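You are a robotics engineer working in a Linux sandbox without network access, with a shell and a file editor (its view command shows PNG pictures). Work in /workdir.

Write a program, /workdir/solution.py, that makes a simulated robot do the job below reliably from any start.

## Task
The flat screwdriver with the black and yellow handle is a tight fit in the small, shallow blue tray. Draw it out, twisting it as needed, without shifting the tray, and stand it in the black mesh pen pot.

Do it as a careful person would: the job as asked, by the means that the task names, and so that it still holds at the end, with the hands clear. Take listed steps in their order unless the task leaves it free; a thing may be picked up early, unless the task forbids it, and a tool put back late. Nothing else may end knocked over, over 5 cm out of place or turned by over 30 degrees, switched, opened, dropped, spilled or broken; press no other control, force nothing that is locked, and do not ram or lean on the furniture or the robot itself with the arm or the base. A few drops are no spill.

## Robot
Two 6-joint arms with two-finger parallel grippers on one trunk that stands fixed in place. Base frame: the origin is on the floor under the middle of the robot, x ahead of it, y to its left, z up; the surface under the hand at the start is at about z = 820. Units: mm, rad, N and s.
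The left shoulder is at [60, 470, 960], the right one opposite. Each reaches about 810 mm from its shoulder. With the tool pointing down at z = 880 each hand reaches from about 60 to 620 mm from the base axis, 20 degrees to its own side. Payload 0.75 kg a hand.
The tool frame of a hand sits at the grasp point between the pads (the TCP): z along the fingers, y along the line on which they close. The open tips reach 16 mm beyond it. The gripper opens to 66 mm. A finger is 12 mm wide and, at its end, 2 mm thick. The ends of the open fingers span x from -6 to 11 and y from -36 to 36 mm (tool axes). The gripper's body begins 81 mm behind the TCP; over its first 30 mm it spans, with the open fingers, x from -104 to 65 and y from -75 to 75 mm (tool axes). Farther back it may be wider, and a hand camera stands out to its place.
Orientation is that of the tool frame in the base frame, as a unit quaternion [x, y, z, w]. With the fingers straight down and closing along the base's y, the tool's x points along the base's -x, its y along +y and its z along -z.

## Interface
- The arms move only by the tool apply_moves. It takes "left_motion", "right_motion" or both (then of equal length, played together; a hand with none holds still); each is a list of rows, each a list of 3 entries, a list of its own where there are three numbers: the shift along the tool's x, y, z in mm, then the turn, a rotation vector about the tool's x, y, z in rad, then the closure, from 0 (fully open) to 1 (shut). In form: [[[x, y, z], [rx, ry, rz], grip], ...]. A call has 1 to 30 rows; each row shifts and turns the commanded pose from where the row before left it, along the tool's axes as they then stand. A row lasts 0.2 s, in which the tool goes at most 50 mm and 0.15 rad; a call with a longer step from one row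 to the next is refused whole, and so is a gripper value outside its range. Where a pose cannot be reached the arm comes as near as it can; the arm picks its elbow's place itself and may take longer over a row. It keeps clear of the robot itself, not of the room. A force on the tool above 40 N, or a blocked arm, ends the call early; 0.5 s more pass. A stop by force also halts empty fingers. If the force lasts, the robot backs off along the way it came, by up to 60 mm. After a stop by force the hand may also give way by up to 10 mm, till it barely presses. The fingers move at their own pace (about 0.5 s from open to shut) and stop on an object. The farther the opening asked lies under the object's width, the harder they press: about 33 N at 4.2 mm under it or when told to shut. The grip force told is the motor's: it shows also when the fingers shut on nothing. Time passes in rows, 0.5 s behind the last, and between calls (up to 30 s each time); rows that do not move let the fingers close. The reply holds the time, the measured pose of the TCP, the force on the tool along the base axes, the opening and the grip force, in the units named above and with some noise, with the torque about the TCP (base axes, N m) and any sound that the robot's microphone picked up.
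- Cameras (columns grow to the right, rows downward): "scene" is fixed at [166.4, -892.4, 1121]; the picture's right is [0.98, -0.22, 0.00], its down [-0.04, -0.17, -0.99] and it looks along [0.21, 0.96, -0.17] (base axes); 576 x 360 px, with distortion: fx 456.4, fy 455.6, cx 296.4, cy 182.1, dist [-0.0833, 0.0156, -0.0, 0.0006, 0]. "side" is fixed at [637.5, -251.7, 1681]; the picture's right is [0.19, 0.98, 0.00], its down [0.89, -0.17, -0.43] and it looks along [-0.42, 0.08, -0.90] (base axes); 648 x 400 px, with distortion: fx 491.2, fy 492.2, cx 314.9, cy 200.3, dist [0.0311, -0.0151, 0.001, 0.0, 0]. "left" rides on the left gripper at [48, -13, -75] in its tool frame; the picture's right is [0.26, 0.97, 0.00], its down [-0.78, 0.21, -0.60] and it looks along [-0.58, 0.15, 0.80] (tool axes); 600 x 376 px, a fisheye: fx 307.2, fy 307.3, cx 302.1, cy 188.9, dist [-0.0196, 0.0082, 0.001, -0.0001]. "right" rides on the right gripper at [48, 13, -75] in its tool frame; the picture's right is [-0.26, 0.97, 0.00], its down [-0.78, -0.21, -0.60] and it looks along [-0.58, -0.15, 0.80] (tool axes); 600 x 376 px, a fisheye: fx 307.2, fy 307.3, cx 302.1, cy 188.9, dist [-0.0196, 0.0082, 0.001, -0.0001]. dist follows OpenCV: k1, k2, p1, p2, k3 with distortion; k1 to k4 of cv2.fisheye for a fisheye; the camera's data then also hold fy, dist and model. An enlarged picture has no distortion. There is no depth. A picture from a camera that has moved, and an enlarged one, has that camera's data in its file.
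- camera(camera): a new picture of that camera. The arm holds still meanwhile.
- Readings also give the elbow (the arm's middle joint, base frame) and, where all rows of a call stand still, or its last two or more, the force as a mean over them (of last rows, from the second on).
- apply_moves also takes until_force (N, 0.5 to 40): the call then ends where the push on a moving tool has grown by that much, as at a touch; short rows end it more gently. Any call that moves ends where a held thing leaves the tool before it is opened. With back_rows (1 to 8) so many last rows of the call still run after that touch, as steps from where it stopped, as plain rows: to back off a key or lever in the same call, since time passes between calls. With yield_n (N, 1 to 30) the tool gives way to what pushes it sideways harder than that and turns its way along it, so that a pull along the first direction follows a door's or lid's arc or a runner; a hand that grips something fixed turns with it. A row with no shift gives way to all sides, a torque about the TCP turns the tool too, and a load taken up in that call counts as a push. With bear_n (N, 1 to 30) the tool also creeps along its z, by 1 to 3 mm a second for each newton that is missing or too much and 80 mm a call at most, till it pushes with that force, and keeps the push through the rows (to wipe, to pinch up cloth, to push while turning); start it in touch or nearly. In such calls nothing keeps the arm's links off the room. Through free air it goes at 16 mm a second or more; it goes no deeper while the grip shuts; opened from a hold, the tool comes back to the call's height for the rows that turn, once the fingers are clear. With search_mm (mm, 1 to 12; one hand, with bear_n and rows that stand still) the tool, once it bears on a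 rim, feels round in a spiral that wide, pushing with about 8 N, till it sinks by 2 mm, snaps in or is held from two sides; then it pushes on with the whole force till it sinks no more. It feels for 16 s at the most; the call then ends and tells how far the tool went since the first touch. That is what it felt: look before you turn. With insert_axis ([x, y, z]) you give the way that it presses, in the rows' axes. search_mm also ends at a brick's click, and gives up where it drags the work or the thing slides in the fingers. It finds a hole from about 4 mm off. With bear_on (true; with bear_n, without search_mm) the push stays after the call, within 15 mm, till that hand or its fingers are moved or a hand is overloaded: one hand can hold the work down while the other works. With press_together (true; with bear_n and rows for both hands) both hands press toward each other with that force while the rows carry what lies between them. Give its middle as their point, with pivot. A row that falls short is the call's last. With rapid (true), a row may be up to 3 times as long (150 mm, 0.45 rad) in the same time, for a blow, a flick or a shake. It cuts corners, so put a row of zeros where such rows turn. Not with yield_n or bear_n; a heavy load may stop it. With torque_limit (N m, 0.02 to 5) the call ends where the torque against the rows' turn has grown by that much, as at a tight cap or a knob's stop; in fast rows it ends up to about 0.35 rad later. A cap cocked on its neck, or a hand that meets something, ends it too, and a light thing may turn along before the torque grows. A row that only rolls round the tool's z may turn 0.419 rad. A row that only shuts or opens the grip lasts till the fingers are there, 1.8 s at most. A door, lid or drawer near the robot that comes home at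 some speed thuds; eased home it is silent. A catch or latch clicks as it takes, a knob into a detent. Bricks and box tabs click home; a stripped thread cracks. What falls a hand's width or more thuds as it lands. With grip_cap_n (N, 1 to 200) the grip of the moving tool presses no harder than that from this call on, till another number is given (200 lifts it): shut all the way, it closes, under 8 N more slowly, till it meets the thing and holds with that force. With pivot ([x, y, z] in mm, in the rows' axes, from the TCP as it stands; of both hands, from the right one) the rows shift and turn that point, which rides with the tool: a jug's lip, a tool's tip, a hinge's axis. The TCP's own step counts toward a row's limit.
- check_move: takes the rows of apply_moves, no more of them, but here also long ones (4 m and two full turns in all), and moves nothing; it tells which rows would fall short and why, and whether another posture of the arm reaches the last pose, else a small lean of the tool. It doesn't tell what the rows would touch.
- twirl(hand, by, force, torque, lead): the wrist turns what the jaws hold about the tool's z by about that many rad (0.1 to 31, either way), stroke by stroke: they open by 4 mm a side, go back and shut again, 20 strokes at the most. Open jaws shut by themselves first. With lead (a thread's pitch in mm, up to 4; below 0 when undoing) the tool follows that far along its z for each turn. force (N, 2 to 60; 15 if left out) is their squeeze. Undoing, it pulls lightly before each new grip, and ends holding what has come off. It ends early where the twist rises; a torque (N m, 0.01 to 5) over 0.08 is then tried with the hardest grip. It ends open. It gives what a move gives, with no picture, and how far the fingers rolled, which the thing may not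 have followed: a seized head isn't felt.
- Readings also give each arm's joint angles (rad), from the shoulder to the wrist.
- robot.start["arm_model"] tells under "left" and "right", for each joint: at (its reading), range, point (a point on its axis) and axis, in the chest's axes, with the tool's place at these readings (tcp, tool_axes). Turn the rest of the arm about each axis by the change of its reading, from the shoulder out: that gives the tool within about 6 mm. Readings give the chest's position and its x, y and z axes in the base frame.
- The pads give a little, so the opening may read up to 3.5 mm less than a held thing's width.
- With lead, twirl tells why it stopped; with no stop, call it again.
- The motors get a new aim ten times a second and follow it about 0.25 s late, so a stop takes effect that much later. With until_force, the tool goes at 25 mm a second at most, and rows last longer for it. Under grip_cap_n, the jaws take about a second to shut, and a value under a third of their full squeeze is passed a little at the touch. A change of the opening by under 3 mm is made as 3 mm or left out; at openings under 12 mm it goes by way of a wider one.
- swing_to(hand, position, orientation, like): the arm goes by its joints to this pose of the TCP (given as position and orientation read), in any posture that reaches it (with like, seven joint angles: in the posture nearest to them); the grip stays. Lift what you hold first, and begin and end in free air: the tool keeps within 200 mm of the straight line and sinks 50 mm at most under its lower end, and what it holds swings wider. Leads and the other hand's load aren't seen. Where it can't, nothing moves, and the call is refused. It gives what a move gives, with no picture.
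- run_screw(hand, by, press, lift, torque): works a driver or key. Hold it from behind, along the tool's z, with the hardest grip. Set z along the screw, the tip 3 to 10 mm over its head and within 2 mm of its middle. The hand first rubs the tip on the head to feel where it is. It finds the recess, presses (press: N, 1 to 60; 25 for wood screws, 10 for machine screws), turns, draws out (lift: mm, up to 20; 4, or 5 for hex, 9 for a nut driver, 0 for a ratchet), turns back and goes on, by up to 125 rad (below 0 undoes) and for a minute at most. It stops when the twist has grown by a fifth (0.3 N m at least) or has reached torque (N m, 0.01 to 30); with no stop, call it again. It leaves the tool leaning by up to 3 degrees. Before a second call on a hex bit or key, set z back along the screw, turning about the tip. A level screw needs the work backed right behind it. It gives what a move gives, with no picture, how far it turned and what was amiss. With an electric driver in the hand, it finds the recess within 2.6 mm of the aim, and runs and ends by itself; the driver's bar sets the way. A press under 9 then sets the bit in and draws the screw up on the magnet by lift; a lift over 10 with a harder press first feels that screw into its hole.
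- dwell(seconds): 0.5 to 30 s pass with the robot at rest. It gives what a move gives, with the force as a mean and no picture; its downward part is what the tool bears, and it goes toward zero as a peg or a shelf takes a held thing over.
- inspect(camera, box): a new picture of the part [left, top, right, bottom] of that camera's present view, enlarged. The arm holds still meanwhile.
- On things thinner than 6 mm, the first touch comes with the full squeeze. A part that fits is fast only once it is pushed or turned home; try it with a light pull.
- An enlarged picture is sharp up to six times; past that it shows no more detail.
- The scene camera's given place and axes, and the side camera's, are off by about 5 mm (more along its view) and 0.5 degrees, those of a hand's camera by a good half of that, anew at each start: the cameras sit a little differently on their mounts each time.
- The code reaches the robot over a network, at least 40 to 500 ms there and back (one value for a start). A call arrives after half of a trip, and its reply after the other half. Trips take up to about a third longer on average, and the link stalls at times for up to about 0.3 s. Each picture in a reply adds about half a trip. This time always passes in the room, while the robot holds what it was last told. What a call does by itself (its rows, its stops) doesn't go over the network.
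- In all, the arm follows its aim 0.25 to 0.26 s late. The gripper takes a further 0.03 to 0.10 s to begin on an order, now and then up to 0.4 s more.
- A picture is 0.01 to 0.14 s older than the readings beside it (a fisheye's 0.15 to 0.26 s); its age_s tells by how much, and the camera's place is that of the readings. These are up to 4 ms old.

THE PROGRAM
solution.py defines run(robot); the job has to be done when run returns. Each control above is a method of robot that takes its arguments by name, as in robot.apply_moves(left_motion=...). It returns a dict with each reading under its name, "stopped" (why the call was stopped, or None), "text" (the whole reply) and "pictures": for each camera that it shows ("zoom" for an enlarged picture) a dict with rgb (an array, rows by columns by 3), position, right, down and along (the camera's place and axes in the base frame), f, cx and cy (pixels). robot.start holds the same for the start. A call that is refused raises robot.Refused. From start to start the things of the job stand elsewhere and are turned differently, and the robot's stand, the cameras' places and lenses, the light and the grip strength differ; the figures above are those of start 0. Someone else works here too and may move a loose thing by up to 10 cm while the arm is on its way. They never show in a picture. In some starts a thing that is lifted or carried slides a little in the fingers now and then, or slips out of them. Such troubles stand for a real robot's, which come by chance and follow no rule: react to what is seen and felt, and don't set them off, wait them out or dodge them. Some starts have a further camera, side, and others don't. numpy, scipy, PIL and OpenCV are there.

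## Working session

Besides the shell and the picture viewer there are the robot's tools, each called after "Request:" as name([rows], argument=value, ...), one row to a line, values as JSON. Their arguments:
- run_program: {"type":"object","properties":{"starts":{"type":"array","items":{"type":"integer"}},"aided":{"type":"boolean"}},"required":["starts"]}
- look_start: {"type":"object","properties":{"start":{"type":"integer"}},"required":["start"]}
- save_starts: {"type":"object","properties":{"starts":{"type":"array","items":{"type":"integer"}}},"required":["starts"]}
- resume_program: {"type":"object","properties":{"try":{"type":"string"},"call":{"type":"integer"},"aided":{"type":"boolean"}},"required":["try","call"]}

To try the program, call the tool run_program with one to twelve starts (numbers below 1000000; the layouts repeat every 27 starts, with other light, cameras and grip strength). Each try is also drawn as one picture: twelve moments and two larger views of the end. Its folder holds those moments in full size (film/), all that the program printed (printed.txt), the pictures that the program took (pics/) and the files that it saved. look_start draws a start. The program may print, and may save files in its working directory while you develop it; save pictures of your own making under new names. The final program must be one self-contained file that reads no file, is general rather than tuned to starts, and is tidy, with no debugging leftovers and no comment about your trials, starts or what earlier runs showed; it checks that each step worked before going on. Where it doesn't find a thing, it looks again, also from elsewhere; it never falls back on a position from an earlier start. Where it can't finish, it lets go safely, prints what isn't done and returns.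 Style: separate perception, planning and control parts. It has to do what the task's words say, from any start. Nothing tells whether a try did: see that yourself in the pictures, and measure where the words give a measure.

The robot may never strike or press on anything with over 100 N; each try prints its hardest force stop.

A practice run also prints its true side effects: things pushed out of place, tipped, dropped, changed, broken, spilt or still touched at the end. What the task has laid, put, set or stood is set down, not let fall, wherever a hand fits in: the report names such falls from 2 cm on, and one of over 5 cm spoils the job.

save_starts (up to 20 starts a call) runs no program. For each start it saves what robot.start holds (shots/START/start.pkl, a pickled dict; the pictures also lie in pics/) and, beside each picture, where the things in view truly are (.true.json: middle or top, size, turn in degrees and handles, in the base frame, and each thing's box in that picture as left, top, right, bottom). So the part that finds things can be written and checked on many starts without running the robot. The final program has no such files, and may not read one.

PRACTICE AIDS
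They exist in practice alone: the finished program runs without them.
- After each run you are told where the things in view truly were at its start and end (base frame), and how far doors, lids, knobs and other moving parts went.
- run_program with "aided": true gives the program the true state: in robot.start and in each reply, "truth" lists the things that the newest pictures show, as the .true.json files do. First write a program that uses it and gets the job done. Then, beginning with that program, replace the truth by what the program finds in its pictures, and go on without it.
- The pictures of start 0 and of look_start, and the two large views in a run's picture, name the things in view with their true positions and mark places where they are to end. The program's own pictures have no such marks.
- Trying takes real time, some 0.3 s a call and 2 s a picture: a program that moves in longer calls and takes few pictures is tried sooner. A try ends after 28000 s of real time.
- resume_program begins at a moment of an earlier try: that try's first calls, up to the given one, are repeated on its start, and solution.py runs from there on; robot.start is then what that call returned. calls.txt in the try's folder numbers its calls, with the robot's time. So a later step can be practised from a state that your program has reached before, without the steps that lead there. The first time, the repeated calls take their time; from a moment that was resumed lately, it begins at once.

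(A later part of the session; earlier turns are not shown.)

View /workdir/runs/016_start15/film.png

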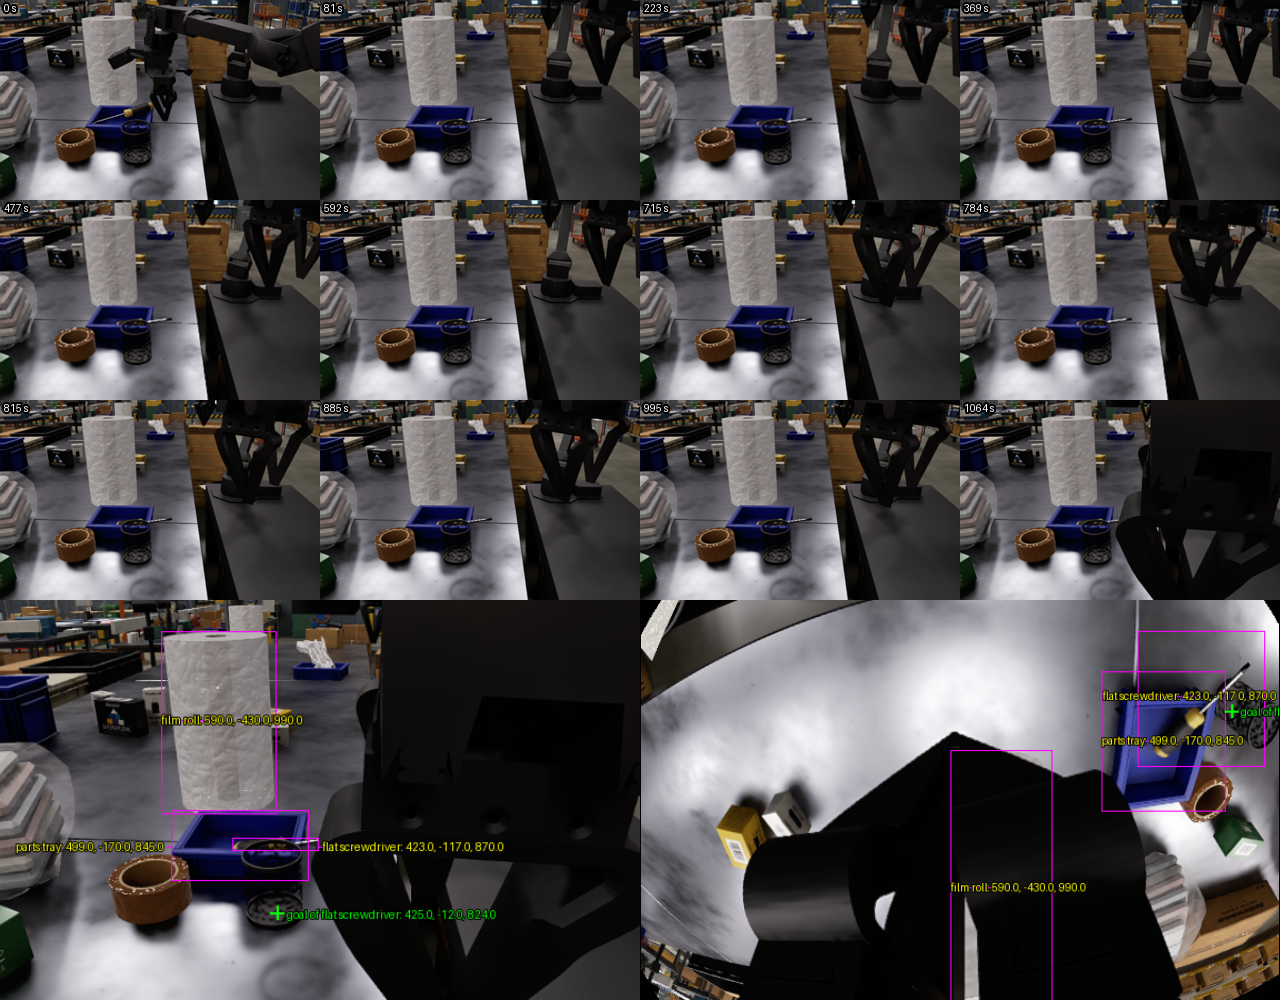

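View /workdir/runs/016_start25/film.png

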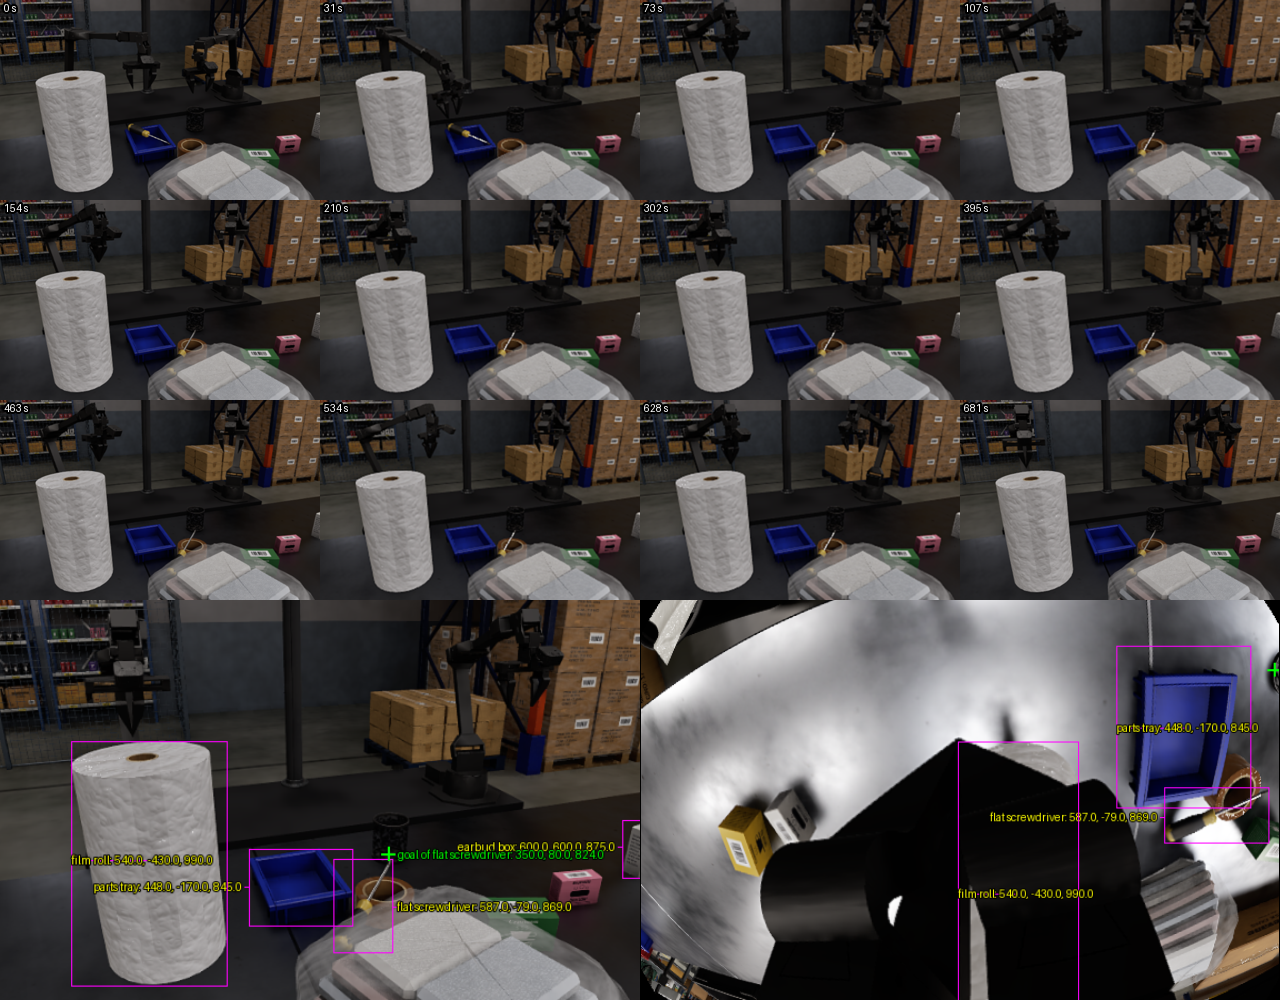

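```bash
cd /workdir && cat src/d_pot.py src/e_table.py src/f_plan.py; tail -n +1 src/c_driver.py | sed -n '112,140p'
```

```text
def circle(radius, height, count):
    return radius * bearing(np.linspace(0.0, 2 * np.pi, count, endpoint=False)) + height * UP


def edge_directions(view, sigma):
    """The direction of the nearest edge or line at each pixel, as cosine and sine of twice its normal's angle."""
    smooth = blurred(view.shade, 0.5 * sigma)
    dy, dx = np.gradient(smooth * sigma)
    energy = blurred(dx * dx + dy * dy, sigma) + 0.03**2
    grey = 1.0 - 0.7 * view.vivid
    return blurred(dx * dx - dy * dy, sigma) / energy * grey, blurred(2 * dx * dy, sigma) / energy * grey


def mean_where_shown(view, pixels, values):
    """The mean of values along a ring of pixels; it falls off where more than a third of the ring is hidden."""
    shown = view.shows(pixels)
    return (values * shown).sum(-1) / np.maximum(shown.sum(-1), shown.shape[-1] * 2 / 3)


def ring_support(view, directions, feet, height):
    """How well the picture's edges follow a ring of the pot, for each place of its foot."""
    pixels = view.project(feet[..., None, :] + circle(POT_RADIUS, height, 24))
    nx, ny = np.moveaxis(normals_of(np.roll(pixels, -1, -2) - np.roll(pixels, 1, -2)), -1, 0)
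    agreement = sample(directions[0], pixels, 0) * (nx * nx - ny * ny) + sample(directions[1], pixels, 0) * 2 * nx * ny
    return mean_where_shown(view, pixels, np.maximum(agreement, -0.3))


def speckle(view, scale):
    """The density of small dark colourless specks, such as the pot's mesh shows."""
    size = 2 * int(max(2.0, 5.0 * scale)) + 1
    kernel = cv2.getStructuringElement(cv2.MORPH_ELLIPSE, (size, size))
    depth = cv2.morphologyEx(blurred(view.shade, 0.7), cv2.MORPH_BLACKHAT, kernel)
    return blurred(ramp(depth, 0.08, 0.25) * (1.0 - view.vivid), 4.0 * scale)


def pot_evidence(view, feet):
    """How much the picture looks like the pot standing at each point of a lattice on the table."""
    scale = view.pixels_per_mm(feet.reshape(-1, 3).mean(0) + POT_HEIGHT / 2 * UP)
    directions = edge_directions(view, max(1.0, 1.6 * scale))
    bottom, top = (ring_support(view, directions, feet, height) for height in POT_RING_HEIGHTS)
    rings = np.sqrt(np.maximum(top, 0.0) * np.maximum(ndimage.maximum_filter(bottom, 3), 0.0))
    wall = view.project(feet[..., None, :] + np.concatenate([circle(POT_RADIUS, z, 8) for z in (30.0, 68.0)]))
    mesh = mean_where_shown(view, wall, sample(speckle(view, scale), wall, 0))
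    stripes = np.hypot(*(sample(blurred(part, 3.0 * scale), wall, 0).mean(-1) for part in directions))
    return rings * (0.4 + 0.6 * ramp(mesh, 0.05, 0.3)) * ramp(stripes, 0.9, 0.5)


def table_lattice(x_range, y_range, step=4.0):
    return lattice(np.arange(*x_range, step), np.arange(*y_range, step), [TABLE_Z])[:, :, 0]


def find_pot(views):
    """The foot of the pot as several pictures agree on it, or None."""
    feet = table_lattice(*WORK_AREA)
    surplus = [np.maximum(pot_evidence(view, feet) - 0.3, 0.0) for view in views]
    votes = sum(ndimage.maximum_filter(part, 15) for part in surplus)
    if votes.max() < 0.3:
        return None
    agreed = ndimage.maximum_filter(votes > 0.9 * votes.max(), 15) & (length(feet - feet.reshape(-1, 3)[votes.argmax()]) < 70)
    peaks = [(part * agreed).ravel() for part in surplus]
    return np.average([feet.reshape(-1, 3)[peak.argmax()] for peak in peaks], 0, [peak.max() for peak in peaks])


def fit_pot(view, guess, reach):
    """Finds the pot from above within reach of a guess of its foot. Gives the foot and the evidence for it."""
    feet = table_lattice((guess[0] - reach, guess[0] + reach), (guess[1] - reach, guess[1] + reach), 2.5)
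    evidence = pot_evidence(view, feet).ravel()
    feet = feet.reshape(-1, 3)
    weights = np.maximum(evidence - 0.7 * evidence.max(), 1e-9) * (length(feet - feet[evidence.argmax()]) < 12.0)
    return np.average(feet, 0, weights), float(evidence.max())


def from_above(view, points, layer):
    """A layer's values at the points, and their weights: the more steeply a point is seen, the more it counts."""
    pixels = view.project(points)
    return sample(layer, pixels), view.contains(pixels) * ramp(unit(view.pose.position - points)[..., 2], 0.1, 0.8) ** 2


def find_tray(views):
    """The middle of the blue tray on the table, or None."""
    spots = table_lattice(*WORK_AREA, 8.0)
    blue, weight = np.moveaxis([from_above(view, spots + 0.8 * TRAY_HEIGHT * UP, view.blue) for view in views], 1, 0)
    patches, count = ndimage.label(ndimage.binary_closing((blue * weight).sum(0) > 0.35 * weight.sum(0) + 0.01, iterations=3))
    tray = max((spots[patches == k + 1] for k in range(count)), key=len, default=[])
    return np.percentile(tray, [8, 92], axis=0).mean(0) if len(tray) > 150 else None


def find_table_edge(views, tray):
    """The x at which the table begins, on this side of the tray: a long straight step from a dark gap up to its top."""
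    spots = table_lattice((140.0, max(tray[0] - TRAY_SIZE[0] / 2, 200.0)), (-260.0, 320.0))
    profile = 0.0
    for view in views:
        shade, weight = from_above(view, spots, blurred(view.shade, 0.8))
        step = ramp(np.roll(shade, -2, 0) - np.roll(shade, 2, 0), 0.08, 0.25) * (weight > 0)
        profile = profile + ndimage.maximum_filter1d(step[2:-2], 3, axis=0).mean(1) ** 2
    profile = ndimage.gaussian_filter1d(profile, 1.5)
    return spots[2:-2, 0, 0][(profile * np.linspace(1.0, 1.4, len(profile))).argmax()]


def tray_came_along(before, after):
    """Whether the tray keeps its place in a hand camera's pictures although the hand has risen between them."""
    first, second = before.blue > 0.5, after.blue > 0.5
    return first.mean() > 0.03 and (first & second).sum() > 0.88 * (first | second).sum()


def clutter_map(views):
    """A function that tells, from 0 to 1, how unlike bare table top the given points look from above."""
    layers = []
    for view in views:
        outlines = ramp(np.hypot(*np.gradient(blurred(view.shade, 1.2))), 0.04, 0.1)
        layers.append(np.maximum(view.vivid, blurred(outlines, 2.0)))

    def clutter(points):
        values, weights = np.moveaxis([from_above(view, points, layer) for view, layer in zip(views, layers)], 1, 0)
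        return (values * weights).sum(0) / (weights.sum(0) + 1e-6)

    return clutter


def find_driver_in_pot(view, pot):
    """Looks for the screwdriver standing in the pot, leaning to any side. Gives it and its fit."""
    guesses = []
    for side, lean in itertools.product(bearing(np.linspace(0.0, 2 * np.pi, 24, endpoint=False)), (0.25, 0.42, 0.6)):
        axis = -np.cos(lean) * UP - np.sin(lean) * side
        at_rim = pot + POT_HEIGHT * UP + (POT_RADIUS - 7.0) * side
        guesses.append(Driver(at_rim - (DRIVER_LENGTH - (POT_HEIGHT - POT_FLOOR) / np.cos(lean)) * axis, axis))
    yellow = blurred(view.yellow, 10.0 * view.pixels_per_mm(pot))
    ends = view.project([guess.at(np.array([CAP_MIDDLE, COLLAR_MIDDLE])) for guess in guesses])
    promise = np.sqrt(sample(yellow, ends) * view.contains(ends)).sum(1)
    fits = [recognise(view, guesses[k], 10.0, 0.1) for k in np.argsort(-promise)[:3]]
    return best_fit((driver, fit) for driver, fit in fits if stands_in(driver, pot))


def stands_in(driver, pot):
    if driver.axis[2] > -0.7:
        return False
    at_rim = driver.at((pot[2] + POT_HEIGHT - driver.butt[2]) / driver.axis[2])
    return length(level(at_rim - pot)) < POT_RADIUS + 25.0 and abs(driver.tip[2] - pot[2]) < 35.0


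# ---------------------------------------------------------------- planning

JOINT_LOW = np.array([-3.054, -1.815, 0.035, -3.054, -1.83, -3.054])
JOINT_HIGH = np.array([3.054, 1.22, 3.106, 3.054, 2.199, 3.054])
UPPER_ARM, FOREARM, HAND = np.array([59.55, 0.0, 300.0]), 300.0, 199.8
EASY_REACH, COMFORTABLE = 560.0, 0.1

GRASP_STATION, GRASP_RISE = 53.0, 4.0
GRASP_ANGLES = (0.35, 0.5, 0.2, 0.6, 0.0)
APPROACH = ((130.0, 70.0), (65.0, 38.0), (30.0, 12.0), (0.0, 0.0))
LIFT = 150.0

LEAN, TIP_OFFSET = 0.21, 3.0
VIEWING_HEIGHT, TIP_HEIGHTS = POT_HEIGHT + 55.0, (POT_HEIGHT + 22.0, POT_HEIGHT - 30.0, 25.0)
GAP_OFFSET = 28.0
SEARCH_PATTERN = ((0, 0), (0, 75), (0, -75), (-70, -75), (-70, 0), (-70, 75), (70, 75), (70, 0), (70, -75))
WITHDRAWAL = 110.0

READY_RADIUS, READY_RISE = 230.0, 200.0
LOOKOUTS, PARKED = (0.72, 0.3, 1.1), 0.1
SAFE_Z = TABLE_Z + 140.0
HAND_CORNERS = lattice([-110.0, 65.0], [-75.0, 75.0], [-105.0]).reshape(-1, 3)


def about_y(angle):
    c, s = np.cos(angle), np.sin(angle)
    return np.array([[c, 0.0, s], [0.0, 1.0, 0.0], [-s, 0.0, c]])


def about_z(angle):
    c, s = np.cos(angle), np.sin(angle)
    return np.array([[c, -s, 0.0], [s, c, 0.0], [0.0, 0.0, 1.0]])


class Kinematics:
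    """One arm's geometry. Its six joints are: swing, shoulder, elbow, forearm roll, wrist bend, tool roll."""

    def __init__(self, side, chest):
        self.inward = 1.0 if side == "right" else -1.0
        self.shoulder = np.asarray(chest, float) + [60.0, -470.0 * self.inward, 0.0]

    def pose(self, joints):
        swing, shoulder, elbow, roll, bend, spin = joints
        upper = about_z(self.inward * swing) @ about_y(shoulder)
        fore = upper @ about_y(elbow)
        axes = fore @ about_z(self.inward * roll) @ about_y(bend) @ about_z(self.inward * spin)
        return Pose(self.shoulder + upper @ UPPER_ARM + FOREARM * fore[:, 2] + HAND * axes[:, 2], axes)

    def postures(self, pose):
        """The sets of joint angles, within their limits, that reach the pose."""
        wrist = pose.position - HAND * pose.axes[:, 2] - self.shoulder
        upper, crank = length(UPPER_ARM), np.arctan2(UPPER_ARM[0], UPPER_ARM[2])
        cosine = (wrist @ wrist - upper**2 - FOREARM**2) / (2 * upper * FOREARM)
        if abs(cosine) > 1.0:
            return []
        fold, swing = np.arccos(cosine), heading(wrist)
        shoulder = (np.arctan2(np.hypot(wrist[0], wrist[1]), wrist[2]) - crank
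                    - np.arctan2(FOREARM * np.sin(fold), upper + FOREARM * cosine))
        rest = (about_z(swing) @ about_y(shoulder + fold + crank)).T @ pose.axes
        found = [np.array([self.inward * swing, shoulder, fold + crank,
                           self.inward * np.arctan2(flip * rest[1, 2], flip * rest[0, 2]),
                           flip * np.arccos(np.clip(rest[2, 2], -1.0, 1.0)),
                           self.inward * np.arctan2(flip * rest[2, 1], -flip * rest[2, 0])]) for flip in (1.0, -1.0)]
        return [joints for joints in found if np.all((joints > JOINT_LOW) & (joints < JOINT_HIGH))]

    def track(self, poses, joints):
        """The postures that pass through the poses from the given one on, or None if there is no smooth way."""
        path = []
        for pose in poses:
            nearest = min(self.postures(pose), key=lambda other: np.abs(other - joints).max(), default=None)
            if nearest is None or np.abs(nearest - joints).max() > 1.2:
                return None
            path.append(joints := nearest)
        return path

    def best_track(self, poses):
        """The comfort of the best way through the poses (below zero if there is none), and its first posture."""
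        paths = [self.track(poses, first) for first in self.postures(poses[0])]
        rated = [(min(map(comfort, path)), path[0]) for path in paths if path]
        return max(rated, key=lambda entry: min(entry[0], COMFORTABLE) + 0.01 * np.sign(entry[1][4]), default=(-1.0, None))

    def raised(self, pose, rise):
        """The pose that much higher, and drawn toward the shoulder where that would stretch the arm."""
        wrist = pose.position - HAND * pose.axes[:, 2] - self.shoulder
        span = np.sqrt(max(max(length(wrist), EASY_REACH) ** 2 - (wrist[2] + rise) ** 2, 0.0))
        return pose.shifted(rise * UP - max(length(level(wrist)) - span, 0.0) * unit(level(wrist)))

    def ready(self, swing):
        """A drawn-in posture, high over the table, in which the hand camera overlooks it."""
        direction = self.inward * swing
        position = self.shoulder + READY_RADIUS * bearing(direction) + READY_RISE * UP
        return self.postures(Pose(position, about_z(direction) @ about_y(np.pi)))[0]


def comfort(joints):
    """How far (rad) a posture keeps from the joint limits, a stretched or folded elbow and a straight wrist."""
    return min((joints - JOINT_LOW).min(), (JOINT_HIGH - joints).min(),
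               (joints[2] - 0.7) / 2, 2.7 - joints[2], abs(joints[4]) - 0.2)


def straight_path(start, end, step, turn_step=0.08):
    swing = rotvec_of(end.axes @ start.axes.T)
    count = int(max(1.0, np.ceil(length(end.position - start.position) / step), np.ceil(length(swing) / turn_step)))
    return [Pose(start.position + share * (end.position - start.position), turn(share * swing) @ start.axes)
            for share in np.linspace(0.0, 1.0, count + 1)[1:]]


def transit_path(kinematics, start, end, held):
    """Postures from start to end, joint by joint, raised where the hand or what it holds would dip."""
    outline = np.vstack([HAND_CORNERS, [0.0, 0.0, 16.0]] + ([held.butt, held.tip] if held else []))
    path = [start + share * (end - start) for share in np.linspace(0.0, 1.0, int(np.abs(end - start).max() / 0.08) + 2)]
    lowest = [kinematics.pose(joints).to_base(outline)[:, 2].min() for joints in path]
    floors = np.minimum(np.linspace(lowest[0], lowest[-1], len(path)), SAFE_Z)
    for k, (joints, dip) in enumerate(zip(path, floors - lowest)):
        raised = kinematics.track([kinematics.pose(joints).shifted(dip * UP)], joints) if dip > 1.0 else None
        if raised and np.abs(raised[0] - joints).max() < 0.4:
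            path[k] = raised[0]
    return path[1:]


def nominal_hold(angle):
    """The screwdriver in the tool frame: between the pads, its tip pointing away from the hand camera."""
    axis = np.array([-np.cos(angle), 0.0, np.sin(angle)])
    return Driver(GRASP_RISE * np.array([np.sin(angle), 0.0, np.cos(angle)]) - GRASP_STATION * axis, axis)


def carrying_pose(held, driver, across):
    """The tool pose that puts the held screwdriver as given, with the pads closing along across."""
    def frame(axis, side):
        normal = unit(np.cross(axis, side))
        return np.stack([axis, np.cross(normal, axis), normal], 1)

    axes = frame(driver.axis, across) @ frame(held.axis, np.array([0.0, 1.0, 0.0])).T
    return Pose(driver.butt - axes @ held.butt, axes)


def approach_poses(held, driver):
    """The tool poses that lead down to a lying screwdriver, the last of them round its handle."""
    pose = carrying_pose(held, driver, np.cross(UP, driver.axis))
    return [pose.shifted(rise * UP - back * unit(level(driver.axis))) for rise, back in APPROACH]


def standing_pose(held, pot, facing, tip_height):
    """The tool pose with the tip over the pot's middle. The deeper the tip, the more the handle leans away
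    from the hand, so that the blade is close to the far rim and comes to rest on it when it is let go."""
    ahead = bearing(facing)
    lean_to_see = np.clip(0.4 - np.arcsin(held.axis[2]), 0.0, LEAN)
    lean = max(LEAN * ramp(tip_height, VIEWING_HEIGHT, TIP_HEIGHTS[-1]), lean_to_see)
    axis = -np.cos(lean) * UP - np.sin(lean) * ahead
    tip = pot + TIP_OFFSET * ahead + tip_height * UP
    return carrying_pose(held, Driver(tip - DRIVER_LENGTH * axis, axis), np.cross(ahead, UP))


def viewing_poses(kinematics, held, pot, facing):
    """Tool poses from which to look for the pot. From the first, the hand camera, which sits to one side,
    shows the given place midway between the fingers; the others lie round it."""
    pose, ahead = standing_pose(held, pot, facing, VIEWING_HEIGHT), bearing(facing)
    outward = kinematics.inward * np.cross(ahead, UP)
    return [pose.shifted(along * ahead + (GAP_OFFSET + across) * outward) for along, across in SEARCH_PATTERN]


def withdrawn(pose):
    return pose.shifted(-WITHDRAWAL * pose.axes[:, 2])


Plan = namedtuple("Plan", "comfort posture choice")
Table = namedtuple("Table", "edge tray pot clutter")


def plan_grasp(kinematics, driver, angle):
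    poses = approach_poses(nominal_hold(angle), driver)
    return Plan(*kinematics.best_track(poses + [kinematics.raised(poses[-1], LIFT)]), angle)


def rate_standing(kinematics, held, pot, facing):
    poses = [standing_pose(held, pot, facing, height) for height in TIP_HEIGHTS + (0.0,)]
    first = viewing_poses(kinematics, held, pot, facing)[0]
    return Plan(*kinematics.best_track([first, *poses, withdrawn(poses[-1])]), facing)


def plan_standing(kinematics, held, pot, tried=()):
    """Chooses the way the hand faces at the pot: from the robot's side of it, with the wrist well bent."""
    radial = heading(pot - kinematics.shoulder)
    facings = radial - kinematics.inward * np.arange(-0.3, 1.25, 0.1)
    plans = [rate_standing(kinematics, held, pot, facing) for facing in facings
             if all(abs(facing - other) > 0.25 for other in tried)]
    return max(plans, key=lambda plan: min(plan.comfort, 0.3) - 0.03 * abs(plan.choice), default=Plan(-1.0, None, None))


def plan_pick(arms, driver, pot):
    """Chooses the hand and the grasp, if possible one that can also stand the screwdriver in the pot."""
    options = []
    for rank, angle in enumerate(GRASP_ANGLES):
        for arm in arms:
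            plan = plan_grasp(arm.kinematics, driver, angle)
            if plan.comfort > -0.1:
                onward = sees_tip(nominal_hold(angle)) and (
                    plan_standing(arm.kinematics, nominal_hold(angle), pot).comfort > COMFORTABLE)
                merit = 10.0 * min(plan.comfort, COMFORTABLE) + 1.2 * onward - 0.2 * rank + 0.1 * plan.comfort
                options.append((merit, arm, plan))
    return max(options, key=lambda option: option[0])[1:] if options else (None, None)


def sees_tip(held):
    """Whether the hand camera shows the tip, and the pot under it, with the screwdriver held so."""
    return 0.17 < held.axis[2] < 0.72 and 25.0 < -held.butt @ held.axis < 72.0


def plan_rest(giver, held, taker, table):
    """Chooses where to lay the screwdriver down: on bare table, in easy reach of both hands."""
    fingers = lattice(np.linspace(-10.0, 105.0, 6), np.linspace(-50.0, 50.0, 5)).reshape(-1, 2)
    blade = lattice(np.linspace(125.0, 225.0, 6), [-12.0, 12.0]).reshape(-1, 2)
    body = lattice(np.linspace(-110.0, 70.0, 6), [-80.0, 0.0, 80.0]).reshape(-1, 2)
    options = []
    for x, y, yaw in lattice(table.edge + np.arange(45.0, 170.0, 20.0), np.arange(-200.0, 201.0, 20.0),
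                             np.arange(-0.6, 0.61, 0.2)).reshape(-1, 3):
        driver = Driver(np.array([x, y, TABLE_Z + HANDLE_RADIUS]), bearing(yaw))
        low, high = (driver.at(part[:, 0]) + np.outer(part[:, 1], np.cross(UP, driver.axis))
                     for part in (np.vstack([fingers, blade]), body))
        room = min(length(level(np.vstack([low, high]) - table.pot)).min() - POT_RADIUS,
                   length(np.maximum(np.abs(low - table.tray)[:, :2] - np.array(TRAY_SIZE) / 2, 0.0)).min(),
                   x - table.edge - 20.0)
        if room > 15.0:
            pose = approach_poses(held, driver)[-1]
            giving, posture = giver.best_track([giver.raised(pose, LIFT), pose])
            ease = min(giving, plan_grasp(taker, driver, GRASP_ANGLES[0]).comfort, 0.18) if posture is not None else -1.0
            if ease > -0.1:
                mess = table.clutter(low)
                options.append((ease + min(room, 50.0) / 250.0 - mess.mean() - 0.2 * mess.max(), Plan(ease, posture, driver)))
    return max(options, key=lambda option: option[0])[1] if options else None


    spacing = COLLAR_MIDDLE - CAP_MIDDLE
    guesses = []
    for pair in itertools.permutations(yellow_blobs(view), 2):
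        on_blue = blue_around(view, np.mean(pair, 0), 0.6 * length(pair[0] - pair[1]))
        cap, collar = view.on_level(pair, TABLE_Z + (TRAY_HEIGHT + 10.0 if on_blue else HANDLE_RADIUS))
        axis = unit(collar - cap)
        guess = Driver((cap + collar) / 2 - (CAP_MIDDLE + spacing / 2) * axis, axis)
        mismatch = abs(np.log(length(collar - cap) / spacing))
        if mismatch < 0.5 and black_grip(view, guess) > 0.3:
            guesses.append((mismatch, guess))
    guesses.sort(key=lambda entry: entry[0])
    return best_fit(recognise(view, guess, 6.0, 0.05) for _, guess in guesses[:8])


def track_driver(view, last_seen):
    """Fits the lying screwdriver near where it was last seen, or else anywhere in the picture."""
    fits = [fit_driver(view, last_seen, 15.0, 0.08)]
    if fits[0][1] < GOOD_FIT:
        found, fit = find_driver(view)
        if fit > POOR_FIT:
            fits.append(fit_driver(view, found, 15.0, 0.08))
    return best_fit(fits)


def blue_around(view, pixel, radius):
    circle = pixel + radius * bearing(np.linspace(0.0, 2 * np.pi, 24, endpoint=False))[:, :2]
    return sample(view.blue, circle).mean() > 0.25
```

```bash
cd /workdir && cat src/g_control.py dev/trace.py dev/data.py dev/montage.py dev/ed.py
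```

```text
# ---------------------------------------------------------------- control

SLACK = np.radians([0.45, 1.6, 0.9, 0.7, 0.6, 0.6])
NEGLIGIBLE = np.radians([0.07, 0.12, 0.12, 0.2, 0.2, 0.3])
MOST_LEAD = np.radians(4.5)
APPROACH_OPENING = 53.0
MOST_STEPS = 16


class Setback(Exception):
    """A step that did not work out, after which the job is taken up anew."""


class Arm:
    """Moves one arm. Its joints lag behind their command by friction and weight, so the command is kept
    ahead by the lag last measured, and further by the slack of each joint that reverses."""

    def __init__(self, robot, side):
        self.robot, self.side = robot, side
        self.kinematics = Kinematics(side, robot.start["chest position"])
        self._read(robot.start)
        self._aim_here()
        self.closure = 0.0
        self.held = None
        self.finger_evidence = []
        self.study_fingers(View(robot.start["pictures"][side]))

    def _read(self, reply):
        self.pose = Pose(np.array(reply[f"{self.side}_position"], float),
                         Rotation.from_quat(reply[f"{self.side}_orientation"]).as_matrix())
        self.joints = np.delete(reply[f"{self.side}_joint angles"], 2)
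        self.opening = reply[f"{self.side}_opening"]

    def _aim_here(self):
        self.aim, self.aim_joints, self.sense = self.pose, self.joints, np.zeros(6)

    def _send(self, rows):
        for first in range(0, len(rows), 30):
            try:
                reply = self.robot.apply_moves(**{f"{self.side}_motion": rows[first:first + 30]})
            except self.robot.Refused as refusal:
                self._aim_here()
                raise Setback(f"the {self.side} arm's move was refused: {refusal}") from refusal
            self._read(reply)
            if reply["stopped"]:
                self._aim_here()
                raise Setback(f"the {self.side} arm was stopped: {reply['stopped']}")
        if length(self.pose.position - self.aim.position) > 70.0:
            self._aim_here()
            raise Setback(f"the {self.side} arm fell short of its aim")

    def _still_rows(self, count):
        return [[[0.0] * 3, [0.0] * 3, self.closure]] * count

    def follow(self, path):
        """Passes through the given postures."""
        lead = np.clip(self.aim_joints - self.joints, -MOST_LEAD, MOST_LEAD)
        rows, turned_at = [], self.joints
        for joints in path:
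            moving = np.abs(joints - turned_at) > NEGLIGIBLE
            sense = np.where(moving, np.sign(joints - turned_at), self.sense)
            lead = lead + (sense - self.sense) * SLACK / 2
            self.sense, turned_at = sense, np.where(moving, joints, turned_at)
            self.aim_joints = np.clip(joints + lead, JOINT_LOW, JOINT_HIGH)
            for pose in straight_path(self.aim, self.kinematics.pose(self.aim_joints), 40.0, 0.14):
                rows.append([self.aim.to_local(pose.position).tolist(),
                             rotvec_of(self.aim.axes.T @ pose.axes).tolist(), self.closure])
                self.aim = pose
        self._send(rows + self._still_rows(1))

    def travel(self, posture):
        """Goes to a posture through free air."""
        self.follow(transit_path(self.kinematics, self.joints, posture, self.held))

    def trace(self, poses):
        path = self.kinematics.track(poses, self.joints)
        if path is None:
            raise Setback(f"the {self.side} arm cannot reach where it has to")
        self.follow(path)

    def glide(self, pose, step=20.0):
        """Goes straight to a pose, by step mm a row."""
        self.trace(straight_path(self.pose, pose, step))

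    def settle(self, pose, tolerance, step=20.0):
        """Goes to a pose and works off what friction leaves, till it is within the tolerance (tool axes)."""
        for _ in range(5):
            self.glide(pose, step)
            if self.is_at(pose, tolerance):
                return

    def is_at(self, pose, tolerance):
        return (np.all(np.abs(pose.to_local(self.pose.position)) <= tolerance)
                and length(rotvec_of(pose.axes.T @ self.pose.axes)) < 0.03)

    def touch_down(self, pose):
        """Lowers the hand past a pose in short steps, till what it holds rests on something."""
        stalled = 0.0
        for _ in range(16):
            height = self.pose.position[2]
            self.glide(Pose(at_height(pose.position, height - 4.0), pose.axes))
            stalled = stalled + 4.0 if height - self.pose.position[2] < 1.3 else 0.0
            above = self.pose.position[2] - pose.position[2]
            if stalled >= (8.0 if above < 12.0 else 16.0):
                return above < 22.0
            if above < -25.0:
                break
        return False

    def set_opening(self, opening):
        self.closure = 1.0 - opening / FULL_OPENING
        self._send(self._still_rows(4))

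    def rise(self, z):
        """Goes up to the given height."""
        gap = z - self.pose.position[2]
        if gap > 5.0:
            self.trace([self.kinematics.raised(self.pose, rise) for rise in np.linspace(0.0, gap, int(gap / 15.0) + 2)[1:]])

    def retire(self, swing):
        """Draws the hand in where it is, then swings it round."""
        ready = self.kinematics.ready
        if np.abs(ready(self.joints[0]) - self.joints).max() > 0.1:
            self.travel(ready(self.joints[0]))
        if abs(swing - self.joints[0]) > 0.05:
            self.travel(ready(swing))

    def study_fingers(self, view):
        self.finger_evidence.append(finger_evidence(view, self.pose, self.opening))

    def look(self, study=False):
        """A picture of the hand camera, whose place is corrected by where it has shown the fingers."""
        self._read(self.robot.dwell(seconds=0.5))
        view = View(self.robot.camera(camera=self.side)["pictures"][self.side])
        if study:
            self.study_fingers(view)
        view.pose = view.pose.shifted(self.pose.axes @ camera_offset(np.mean(self.finger_evidence, 0)))
        return view

    def grips_handle(self):
        return self.closure > 0.9 and 18.0 < self.opening < 40.0

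    def look_at_load(self):
        """A picture, from which the screwdriver's place between the fingers is brought up to date."""
        view = self.look()
        if not self.grips_handle():
            raise Setback("the screwdriver is not between the fingers")
        fits = []
        for droop, slide in itertools.product((0.0, 0.3, -0.3), (0.0, 18.0, -18.0)):
            swivel = about_y(droop)
            guess = Driver(swivel @ self.held.at(slide), swivel @ self.held.axis)
            fits.append(fit_driver(view, guess.carried_by(self.pose), 15.0, 0.2))
            if fits[-1][1] > GOOD_FIT:
                break
        driver, fit = best_fit(fits)
        if fit < POOR_FIT:
            raise Setback("the screwdriver does not lie in the hand as it should")
        self.held = driver.seen_from(self.pose)
        view.unhidden = gap_between_fingers(view, self.pose, self.opening, self.held)
        return view




# ---- development tracing
import pickle as _pk, time as _tm
np.set_printoptions(precision=1, suppress=True, linewidth=220)
_OUT = open("trace.txt", "w"); _LOG = []
def _p(*a): print(*a, file=_OUT, flush=True)
def _wrap(owner, name, show):
    space = owner if isinstance(owner, dict) else None
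    f = space[name] if space is not None else getattr(owner, name)
    def g(*a, **k):
        r = f(*a, **k); show(a, r); return r
    if space is not None: space[name] = g
    else: setattr(owner, name, g)
def _enter(name):
    f = getattr(Job, name)
    def g(*a, **k):
        _p("==", name, [x.side if isinstance(x, Arm) else (round(x.comfort, 2), x.choice) if isinstance(x, Plan) else "" for x in a[1:]])
        try: return f(*a, **k)
        except Setback as s: _p("!!", name, s); raise
    setattr(Job, name, g)
for _n in "survey follow_hint pick draw_out deliver survey_table lay_down let_go stand scan_for_pot enter_pot seek_pot confirm recover give_up".split(): _enter(_n)
_D = lambda d: None if d is None else (d.middle, np.degrees([heading(d.axis), np.arcsin(d.axis[2])]))
_wrap(Arm, "glide", lambda a, r: _p("  glide", a[0].side[0], a[1].position, "err", a[0].pose.position - a[1].position, "tool", a[1].to_local(a[0].pose.position), "rot", np.degrees(rotvec_of(a[1].axes.T @ a[0].pose.axes)), "lag", a[0].pose.position - a[0].aim.position))
_wrap(Arm, "travel", lambda a, r: _p("  travel", a[0].side[0], a[0].pose.position, np.degrees(a[0].joints), "dq", np.degrees(a[0].joints - a[1])))
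_wrap(Arm, "touch_down", lambda a, r: _p("  touch", r, a[0].pose.position - a[1].position))
_wrap(Arm, "look_at_load", lambda a, r: _p("  held s %.1f" % -(a[0].held.butt @ a[0].held.axis), a[0].held.at(-a[0].held.butt @ a[0].held.axis), np.degrees(np.arcsin(a[0].held.axis[1:])), "open", a[0].opening))
_wrap(Arm, "look", lambda a, r: _LOG.append(dict(cam=a[0].side, rgb=r.rgb.astype(np.uint8), pose=tuple(r.pose), tool=tuple(a[0].pose), open=a[0].opening)) or _p("  look", len(_LOG) - 1, a[0].side[0], camera_offset(np.mean(a[0].finger_evidence, 0)), a[0].pose.to_local(r.pose.position) - camera_offset(np.mean(a[0].finger_evidence, 0))))
_G = globals()
_wrap(_G, "find_driver", lambda a, r: _p("  find_driver", _D(r[0]), round(r[1], 2)))
_wrap(_G, "find_driver_in_pot", lambda a, r: _p("  in_pot", _D(r[0]), round(r[1], 2)))
_wrap(_G, "fit_driver", lambda a, r: a[2:3] == (15.0,) and _p("  fit", _D(r[0]), round(r[1], 2)))
_wrap(_G, "fit_pot", lambda a, r: _p("  fit_pot", r[0], round(r[1], 2)))
_wrap(_G, "find_pot", lambda a, r: _p("  find_pot", r))
_wrap(_G, "find_tray", lambda a, r: _p("  find_tray", r))
_wrap(_G, "tray_came_along", lambda a, r: _p("  along", r, round(float(((a[0].blue > .5) & (a[1].blue > .5)).sum() / max(1, ((a[0].blue > .5) | (a[1].blue > .5)).sum())), 2)))
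_wrap(_G, "find_table_edge", lambda a, r: _p("  edge", r))
import sys,pickle,glob,time,json,os; sys.path.insert(0,'dev')
exec(''.join(open(f).read() for f in sorted(glob.glob('src/[a-f]_*.py'))))
from montage import montage
np.set_printoptions(precision=1,suppress=True,linewidth=200)
def shots():
    for d in sorted(glob.glob('shots/*'),key=lambda s:int(s.split('/')[1])):
        S=pickle.load(open(d+'/start.pkl','rb')); T={}
        for f in glob.glob(d+'/pics/*.true.json'):
            j=json.load(open(f)); j=j if isinstance(j,list) else j.get('things',j)
            for t in j: T[t['name']]=t
        yield int(d.split('/')[1]),S,T
def logs(pat='runs/00[68]_start*'):
    for f in sorted(glob.glob(pat+'/log.pkl')):
        L=pickle.load(open(f,'rb')); T={}
        for e in L:
            T=dict(T,**e['truth']); e['T']=T
        yield f.split('/')[1],L
def crop(v,p,mm,size=120):
    c=v.project(p); r=mm*v.pixels_per_mm(p)
    M=np.array([[2*r/size,0,c[0]-r],[0,2*r/size,c[1]-r]])
    return cv2.warpAffine(v.rgb[:,:,::-1].astype(np.uint8),M,(size,size),flags=cv2.INTER_CUBIC|cv2.WARP_INVERSE_MAP)
import sys, cv2, numpy as np
def montage(files, out, cols=3, w=None, labels=None):
    ims=[cv2.imread(f) if isinstance(f,str) else f for f in files]
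    if w is None: w=ims[0].shape[1]
    ims=[cv2.resize(i,(w,int(i.shape[0]*w/i.shape[1])),interpolation=cv2.INTER_AREA if w<i.shape[1] else cv2.INTER_CUBIC) for i in ims]
    h=max(i.shape[0] for i in ims)
    rows=(len(ims)+cols-1)//cols
    M=np.zeros((rows*h,cols*w,3),np.uint8)
    for k,i in enumerate(ims):
        r,c=divmod(k,cols)
        M[r*h:r*h+i.shape[0],c*w:(c+1)*w]=i
        lab=labels[k] if labels else (files[k][-34:] if isinstance(files[k],str) else str(k))
        cv2.putText(M,str(lab),(c*w+4,r*h+14),0,0.45,(0,255,0),1)
    cv2.imwrite(out,M)
if __name__=='__main__':
    montage(sys.argv[4:],sys.argv[1],int(sys.argv[2]),int(sys.argv[3]) or None)
def sub(path, old, new):
    s=open(path).read(); assert s.count(old)==1,(path,old,s.count(old)); open(path,'w').write(s.replace(old,new))
def between(path, a, b, new):
    s=open(path).read(); i=s.index(a); j=s.index(b,i); open(path,'w').write(s[:i]+new+s[j:])
A,B,C,D,E,F,G,H=[f'src/{n}.py' for n in 'a_common b_view c_driver d_pot e_table f_plan g_control h_job'.split()]
```

```bash
cd /workdir && for s in 10 15 25; do echo "--- $s"; awk '/FAULT/{f=1} f' runs/016_start$s/trace.txt | head -40; done; cat runs/016_start10/pics/056_right.json
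```

```text
--- 10
FAULT drop carry [ 481.3 -172.7 1074.6]
!! stand injected drop
!! deliver injected drop
== recover []
== confirm []
  travel r [ 219.9 -305.6 1160.7] [ 46.  -21.6  92.2  -0.3 108.9   0.5] dq [ 0.3 -0.3  0.1 -0.3 -0.3  0.5]
  travel r [ 233.7 -319.8 1158.9] [ 40.8 -21.4  92.4   0.  109.   -0.4] dq [-0.5 -0.2  0.3 -0.  -0.2 -0.4]
  look 9 r [-2.  -2.   0.2] [ 48.1  13.7 -74.4]
  travel l [ 231.7  315.6 1155.2] [ 42.5 -21.1  92.9  -0.6 108.6   0.6] dq [ 1.3  0.2  0.8 -0.6 -0.6  0.6]
  look 10 l [ 4.  -3.  -1.6] [ 48.  -12.7 -74.7]
  in_pot None 0.0
  in_pot None 0.0
  in_pot None 0.0
  in_pot None 0.0
  travel r [ 280.  -402.  1160.4] [ 16.6 -21.2  91.9   0.7 109.3  -0.1] dq [-0.6  0.1 -0.2  0.7  0.1 -0.1]
  look 11 r [-2.  -2.   0.2] [ 48.6  13.6 -74.4]
  travel l [ 278.8  403.6 1163. ] [ 15.9 -21.5  91.6   1.2 109.6  -1.2] dq [-1.3 -0.2 -0.5  1.2  0.4 -1.2]
  look 12 l [ 4.  -3.  -1.6] [ 48.  -13.  -75.1]
  in_pot None 0.0
  in_pot (array([449.9, -30.7, 921.9]), array([-96.4, -54.6])) 0.0
  in_pot None 0.0
  in_pot None 0.0
  travel r [ 164.1 -263.9 1157. ] [ 64.5 -20.8  92.3  -1.6 109.3   1.2] dq [ 1.5  0.5  0.2 -1.6  0.1  1.2]
  look 13 r [-2.  -2.   0.2] [ 47.9  13.5 -74.6]
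  travel l [ 162.1  263.3 1158.2] [ 65.2 -21.3  92.5  -1.8 108.9   2. ] dq [ 2.2 -0.   0.4 -1.8 -0.3  2. ]
  look 14 l [ 4.  -3.  -1.6] [ 48.1 -12.7 -75.1]
  in_pot None 0.0
  in_pot (array([ 444.2, -113.4,  951.2]), array([ 88.3, -62.6])) -0.0
  in_pot None 0.0
  in_pot None 0.0
== survey []
  travel r [ 231.7 -319.8 1163.7] [ 40.4 -21.8  91.8   0.9 109.3  -1. ] dq [-0.9 -0.5 -0.3  0.9  0.1 -1. ]
  look 15 r [-2.  -2.   0.2] [ 47.9  13.5 -74.6]
  travel l [ 234.1  317.7 1160. ] [ 40.3 -20.8  91.7   1.  109.5  -1.1] dq [-1.   0.5 -0.4  1.   0.3 -1.1]
  look 16 l [ 4.  -3.  -1.6] [ 48.1 -12.6 -75.1]
  find_driver None 0.0
  find_driver None 0.0
== follow_hint ['']
  find_driver None 0.0
  find_driver None 0.0
--- 15
FAULT drop carry [ 468.  -148.3 1069.6]
!! stand injected drop
!! deliver injected drop
== recover []
== confirm []
  travel r [ 207.9 -298.3 1161.3] [ 49.5 -22.2  92.6  -0.4 109.    0.9] dq [ 0.5 -0.9  0.5 -0.4 -0.2  0.9]
  travel r [ 233.2 -318.  1159.9] [ 40.8 -21.1  92.    0.5 109.3  -0.8] dq [-0.5  0.2 -0.1  0.5  0.1 -0.8]
  look 9 r [ 1.1  1.  -3.1] [ 47.5  12.3 -74.6]
  travel l [ 230.1  317.5 1158. ] [ 42.6 -21.9  93.   -0.9 108.6   0.9] dq [ 1.4 -0.6  0.9 -0.9 -0.6  0.9]
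  look 10 l [0.  2.  0.3] [ 48.1 -12.8 -75.1]
  in_pot None 0.0
  in_pot None 0.0
  in_pot (array([425.6, -16.6, 963.2]), array([-87.4, -66.2])) -0.0
  in_pot (array([430.6, -81.8, 944.7]), array([113.3, -63.8])) -0.0
  travel r [ 281.6 -405.2 1163. ] [ 16.4 -21.4  91.5  -0.1 109.1  -0.3] dq [-0.8 -0.2 -0.6 -0.1 -0.1 -0.3]
  look 11 r [ 1.1  1.  -3.1] [ 47.3  12.4 -74.7]
  travel l [ 280.8  403.5 1160.8] [ 15.9 -20.5  91.3   1.1 110.2  -1.4] dq [-1.3  0.8 -0.8  1.1  1.  -1.4]
  look 12 l [0.  2.  0.3] [ 48.1 -12.7 -75. ]
  in_pot None 0.0
  in_pot None 0.0
  in_pot (array([426. , -18.5, 961.8]), array([-88. , -67.4])) -0.0
  in_pot (array([430.6, -81.3, 946.8]), array([112.7, -64.1])) -0.0
  travel r [ 161.2 -265.4 1155. ] [ 64.5 -21.1  93.   -1.  109.4   1. ] dq [ 1.5  0.2  0.9 -1.   0.2  1. ]
  look 13 r [ 1.1  1.  -3.1] [ 47.7  12.2 -74.4]
  travel l [ 160.9  263.5 1160.4] [ 65.1 -22.   92.6  -1.4 108.2   2.2] dq [ 2.1 -0.7  0.5 -1.4 -1.   2.2]
  look 14 l [0.  2.  0.3] [ 47.9 -12.9 -75.3]
  in_pot None 0.0
  in_pot None 0.0
  in_pot (array([425.9, -18.4, 962. ]), array([-87.6, -66.6])) -0.0
  in_pot (array([430.4, -81.1, 947.3]), array([113. , -63.9])) -0.0
== survey []
  travel r [ 231.9 -316.4 1164.8] [ 41.  -21.5  91.3   1.  109.3  -0.5] dq [-0.2 -0.2 -0.8  1.   0.1 -0.5]
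  look 15 r [ 1.1  1.  -3.1] [ 47.5  12.5 -74.3]
  travel l [ 233.2  317.4 1158.8] [ 40.8 -20.6  91.8   0.7 109.8  -1. ] dq [-0.5  0.6 -0.3  0.7  0.6 -1. ]
  look 16 l [0.  2.  0.3] [ 48.3 -13.1 -75.1]
  find_driver None 0.0
  find_driver None 0.0
== follow_hint ['']
  find_driver None 0.0
  find_driver None 0.0
--- 25
FAULT drop carry [ 427.5  -76.3 1080.5]
!! stand injected drop
!! deliver injected drop
== recover []
== survey []
  travel r [ 187.6 -284.5 1162.6] [ 55.2 -22.3  92.4   0.3 109.4   0.5] dq [ 0.1 -1.   0.3  0.3  0.2  0.5]
  travel r [ 235.6 -320.2 1155.9] [ 40.3 -20.8  92.5   0.2 109.2  -0.9] dq [-1.   0.5  0.4  0.2  0.  -0.9]
  look 10 r [ 3.   0.  -4.3] [ 48.8  12.6 -74.7]
  travel l [ 226.5  319.3 1161.6] [ 42.8 -22.3  92.6  -0.7 109.4   1.3] dq [ 1.5 -1.   0.5 -0.7  0.2  1.3]
  look 11 l [ 1.  -2.  -1.6] [ 48.3 -12.7 -75. ]
  find_driver None 0.0
  find_driver None 0.0
== follow_hint ['']
  find_driver None 0.0
  find_driver None 0.0
  find_driver None 0.0
  find_driver (array([ 629. , -126.2,  824.5]), array([129.7,  14.5])) 0.75
  travel r [ 256.4 -351.9 1161.7] [ 31.  -21.6  92.    0.1 109.2   0.1] dq [-0.1 -0.3 -0.1  0.1  0.   0.1]
  look 12 r [ 3.   0.  -4.3] [ 48.9  12.6 -74.9]
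  find_driver None 0.0
  travel l [ 220.6  299.1 1159.5] [ 46.3 -20.3  91.4   0.5 109.3  -0.1] dq [-0.   1.  -0.7  0.5  0.1 -0.1]
  look 13 l [ 1.  -2.  -1.6] [ 48.3 -12.9 -74.8]
  find_driver None 0.0
  find_pot [349.4  88.7 820. ]
  travel r [ 281.4 -401.1 1156.9] [ 17.1 -20.9  92.4   0.1 109.    0.1] dq [-0.1  0.4  0.3  0.1 -0.2  0.1]
  look 14 r [ 3.   0.  -4.3] [ 48.8  12.2 -74.7]
  travel l [ 281.3  406.6 1158.5] [ 15.7 -21.3  92.4   0.2 108.9  -1.2] dq [-1.5 -0.   0.3  0.2 -0.3 -1.2]
  look 15 l [ 1.  -2.  -1.6] [ 48.  -12.5 -74.9]
  find_driver None 0.0
  find_driver None 0.0
== follow_hint ['']
  find_driver None 0.0
  find_driver None 0.0
  find_driver None 0.0
  find_driver None 0.0
  find_driver None 0.0
  find_driver (array([ 629. , -126.2,  824.5]), array([129.7,  14.5])) 0.75
  travel r [ 253.8 -351.  1163.9] [ 31.6 -22.   91.9  -0.1 109.2   0.3] dq [ 0.5 -0.7 -0.2 -0.1  0.   0.3]
  look 16 r [ 3.   0.  -4.3] [ 48.7  12.6 -74.5]
  find_driver None 0.0
{"position": [188.6, -341.2, 1233.2], "right": [-0.4428, 0.8966, -0.002], "down": [0.7194, 0.3566, 0.596], "along": [0.5351, 0.2624, -0.8029], "f": 307.2, "cx": 302.1, "cy": 188.9, "fy": 307.3, "dist": [-0.0196, 0.0082, 0.001, -0.0001], "model": "fisheye", "age_s": 0.238}
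```

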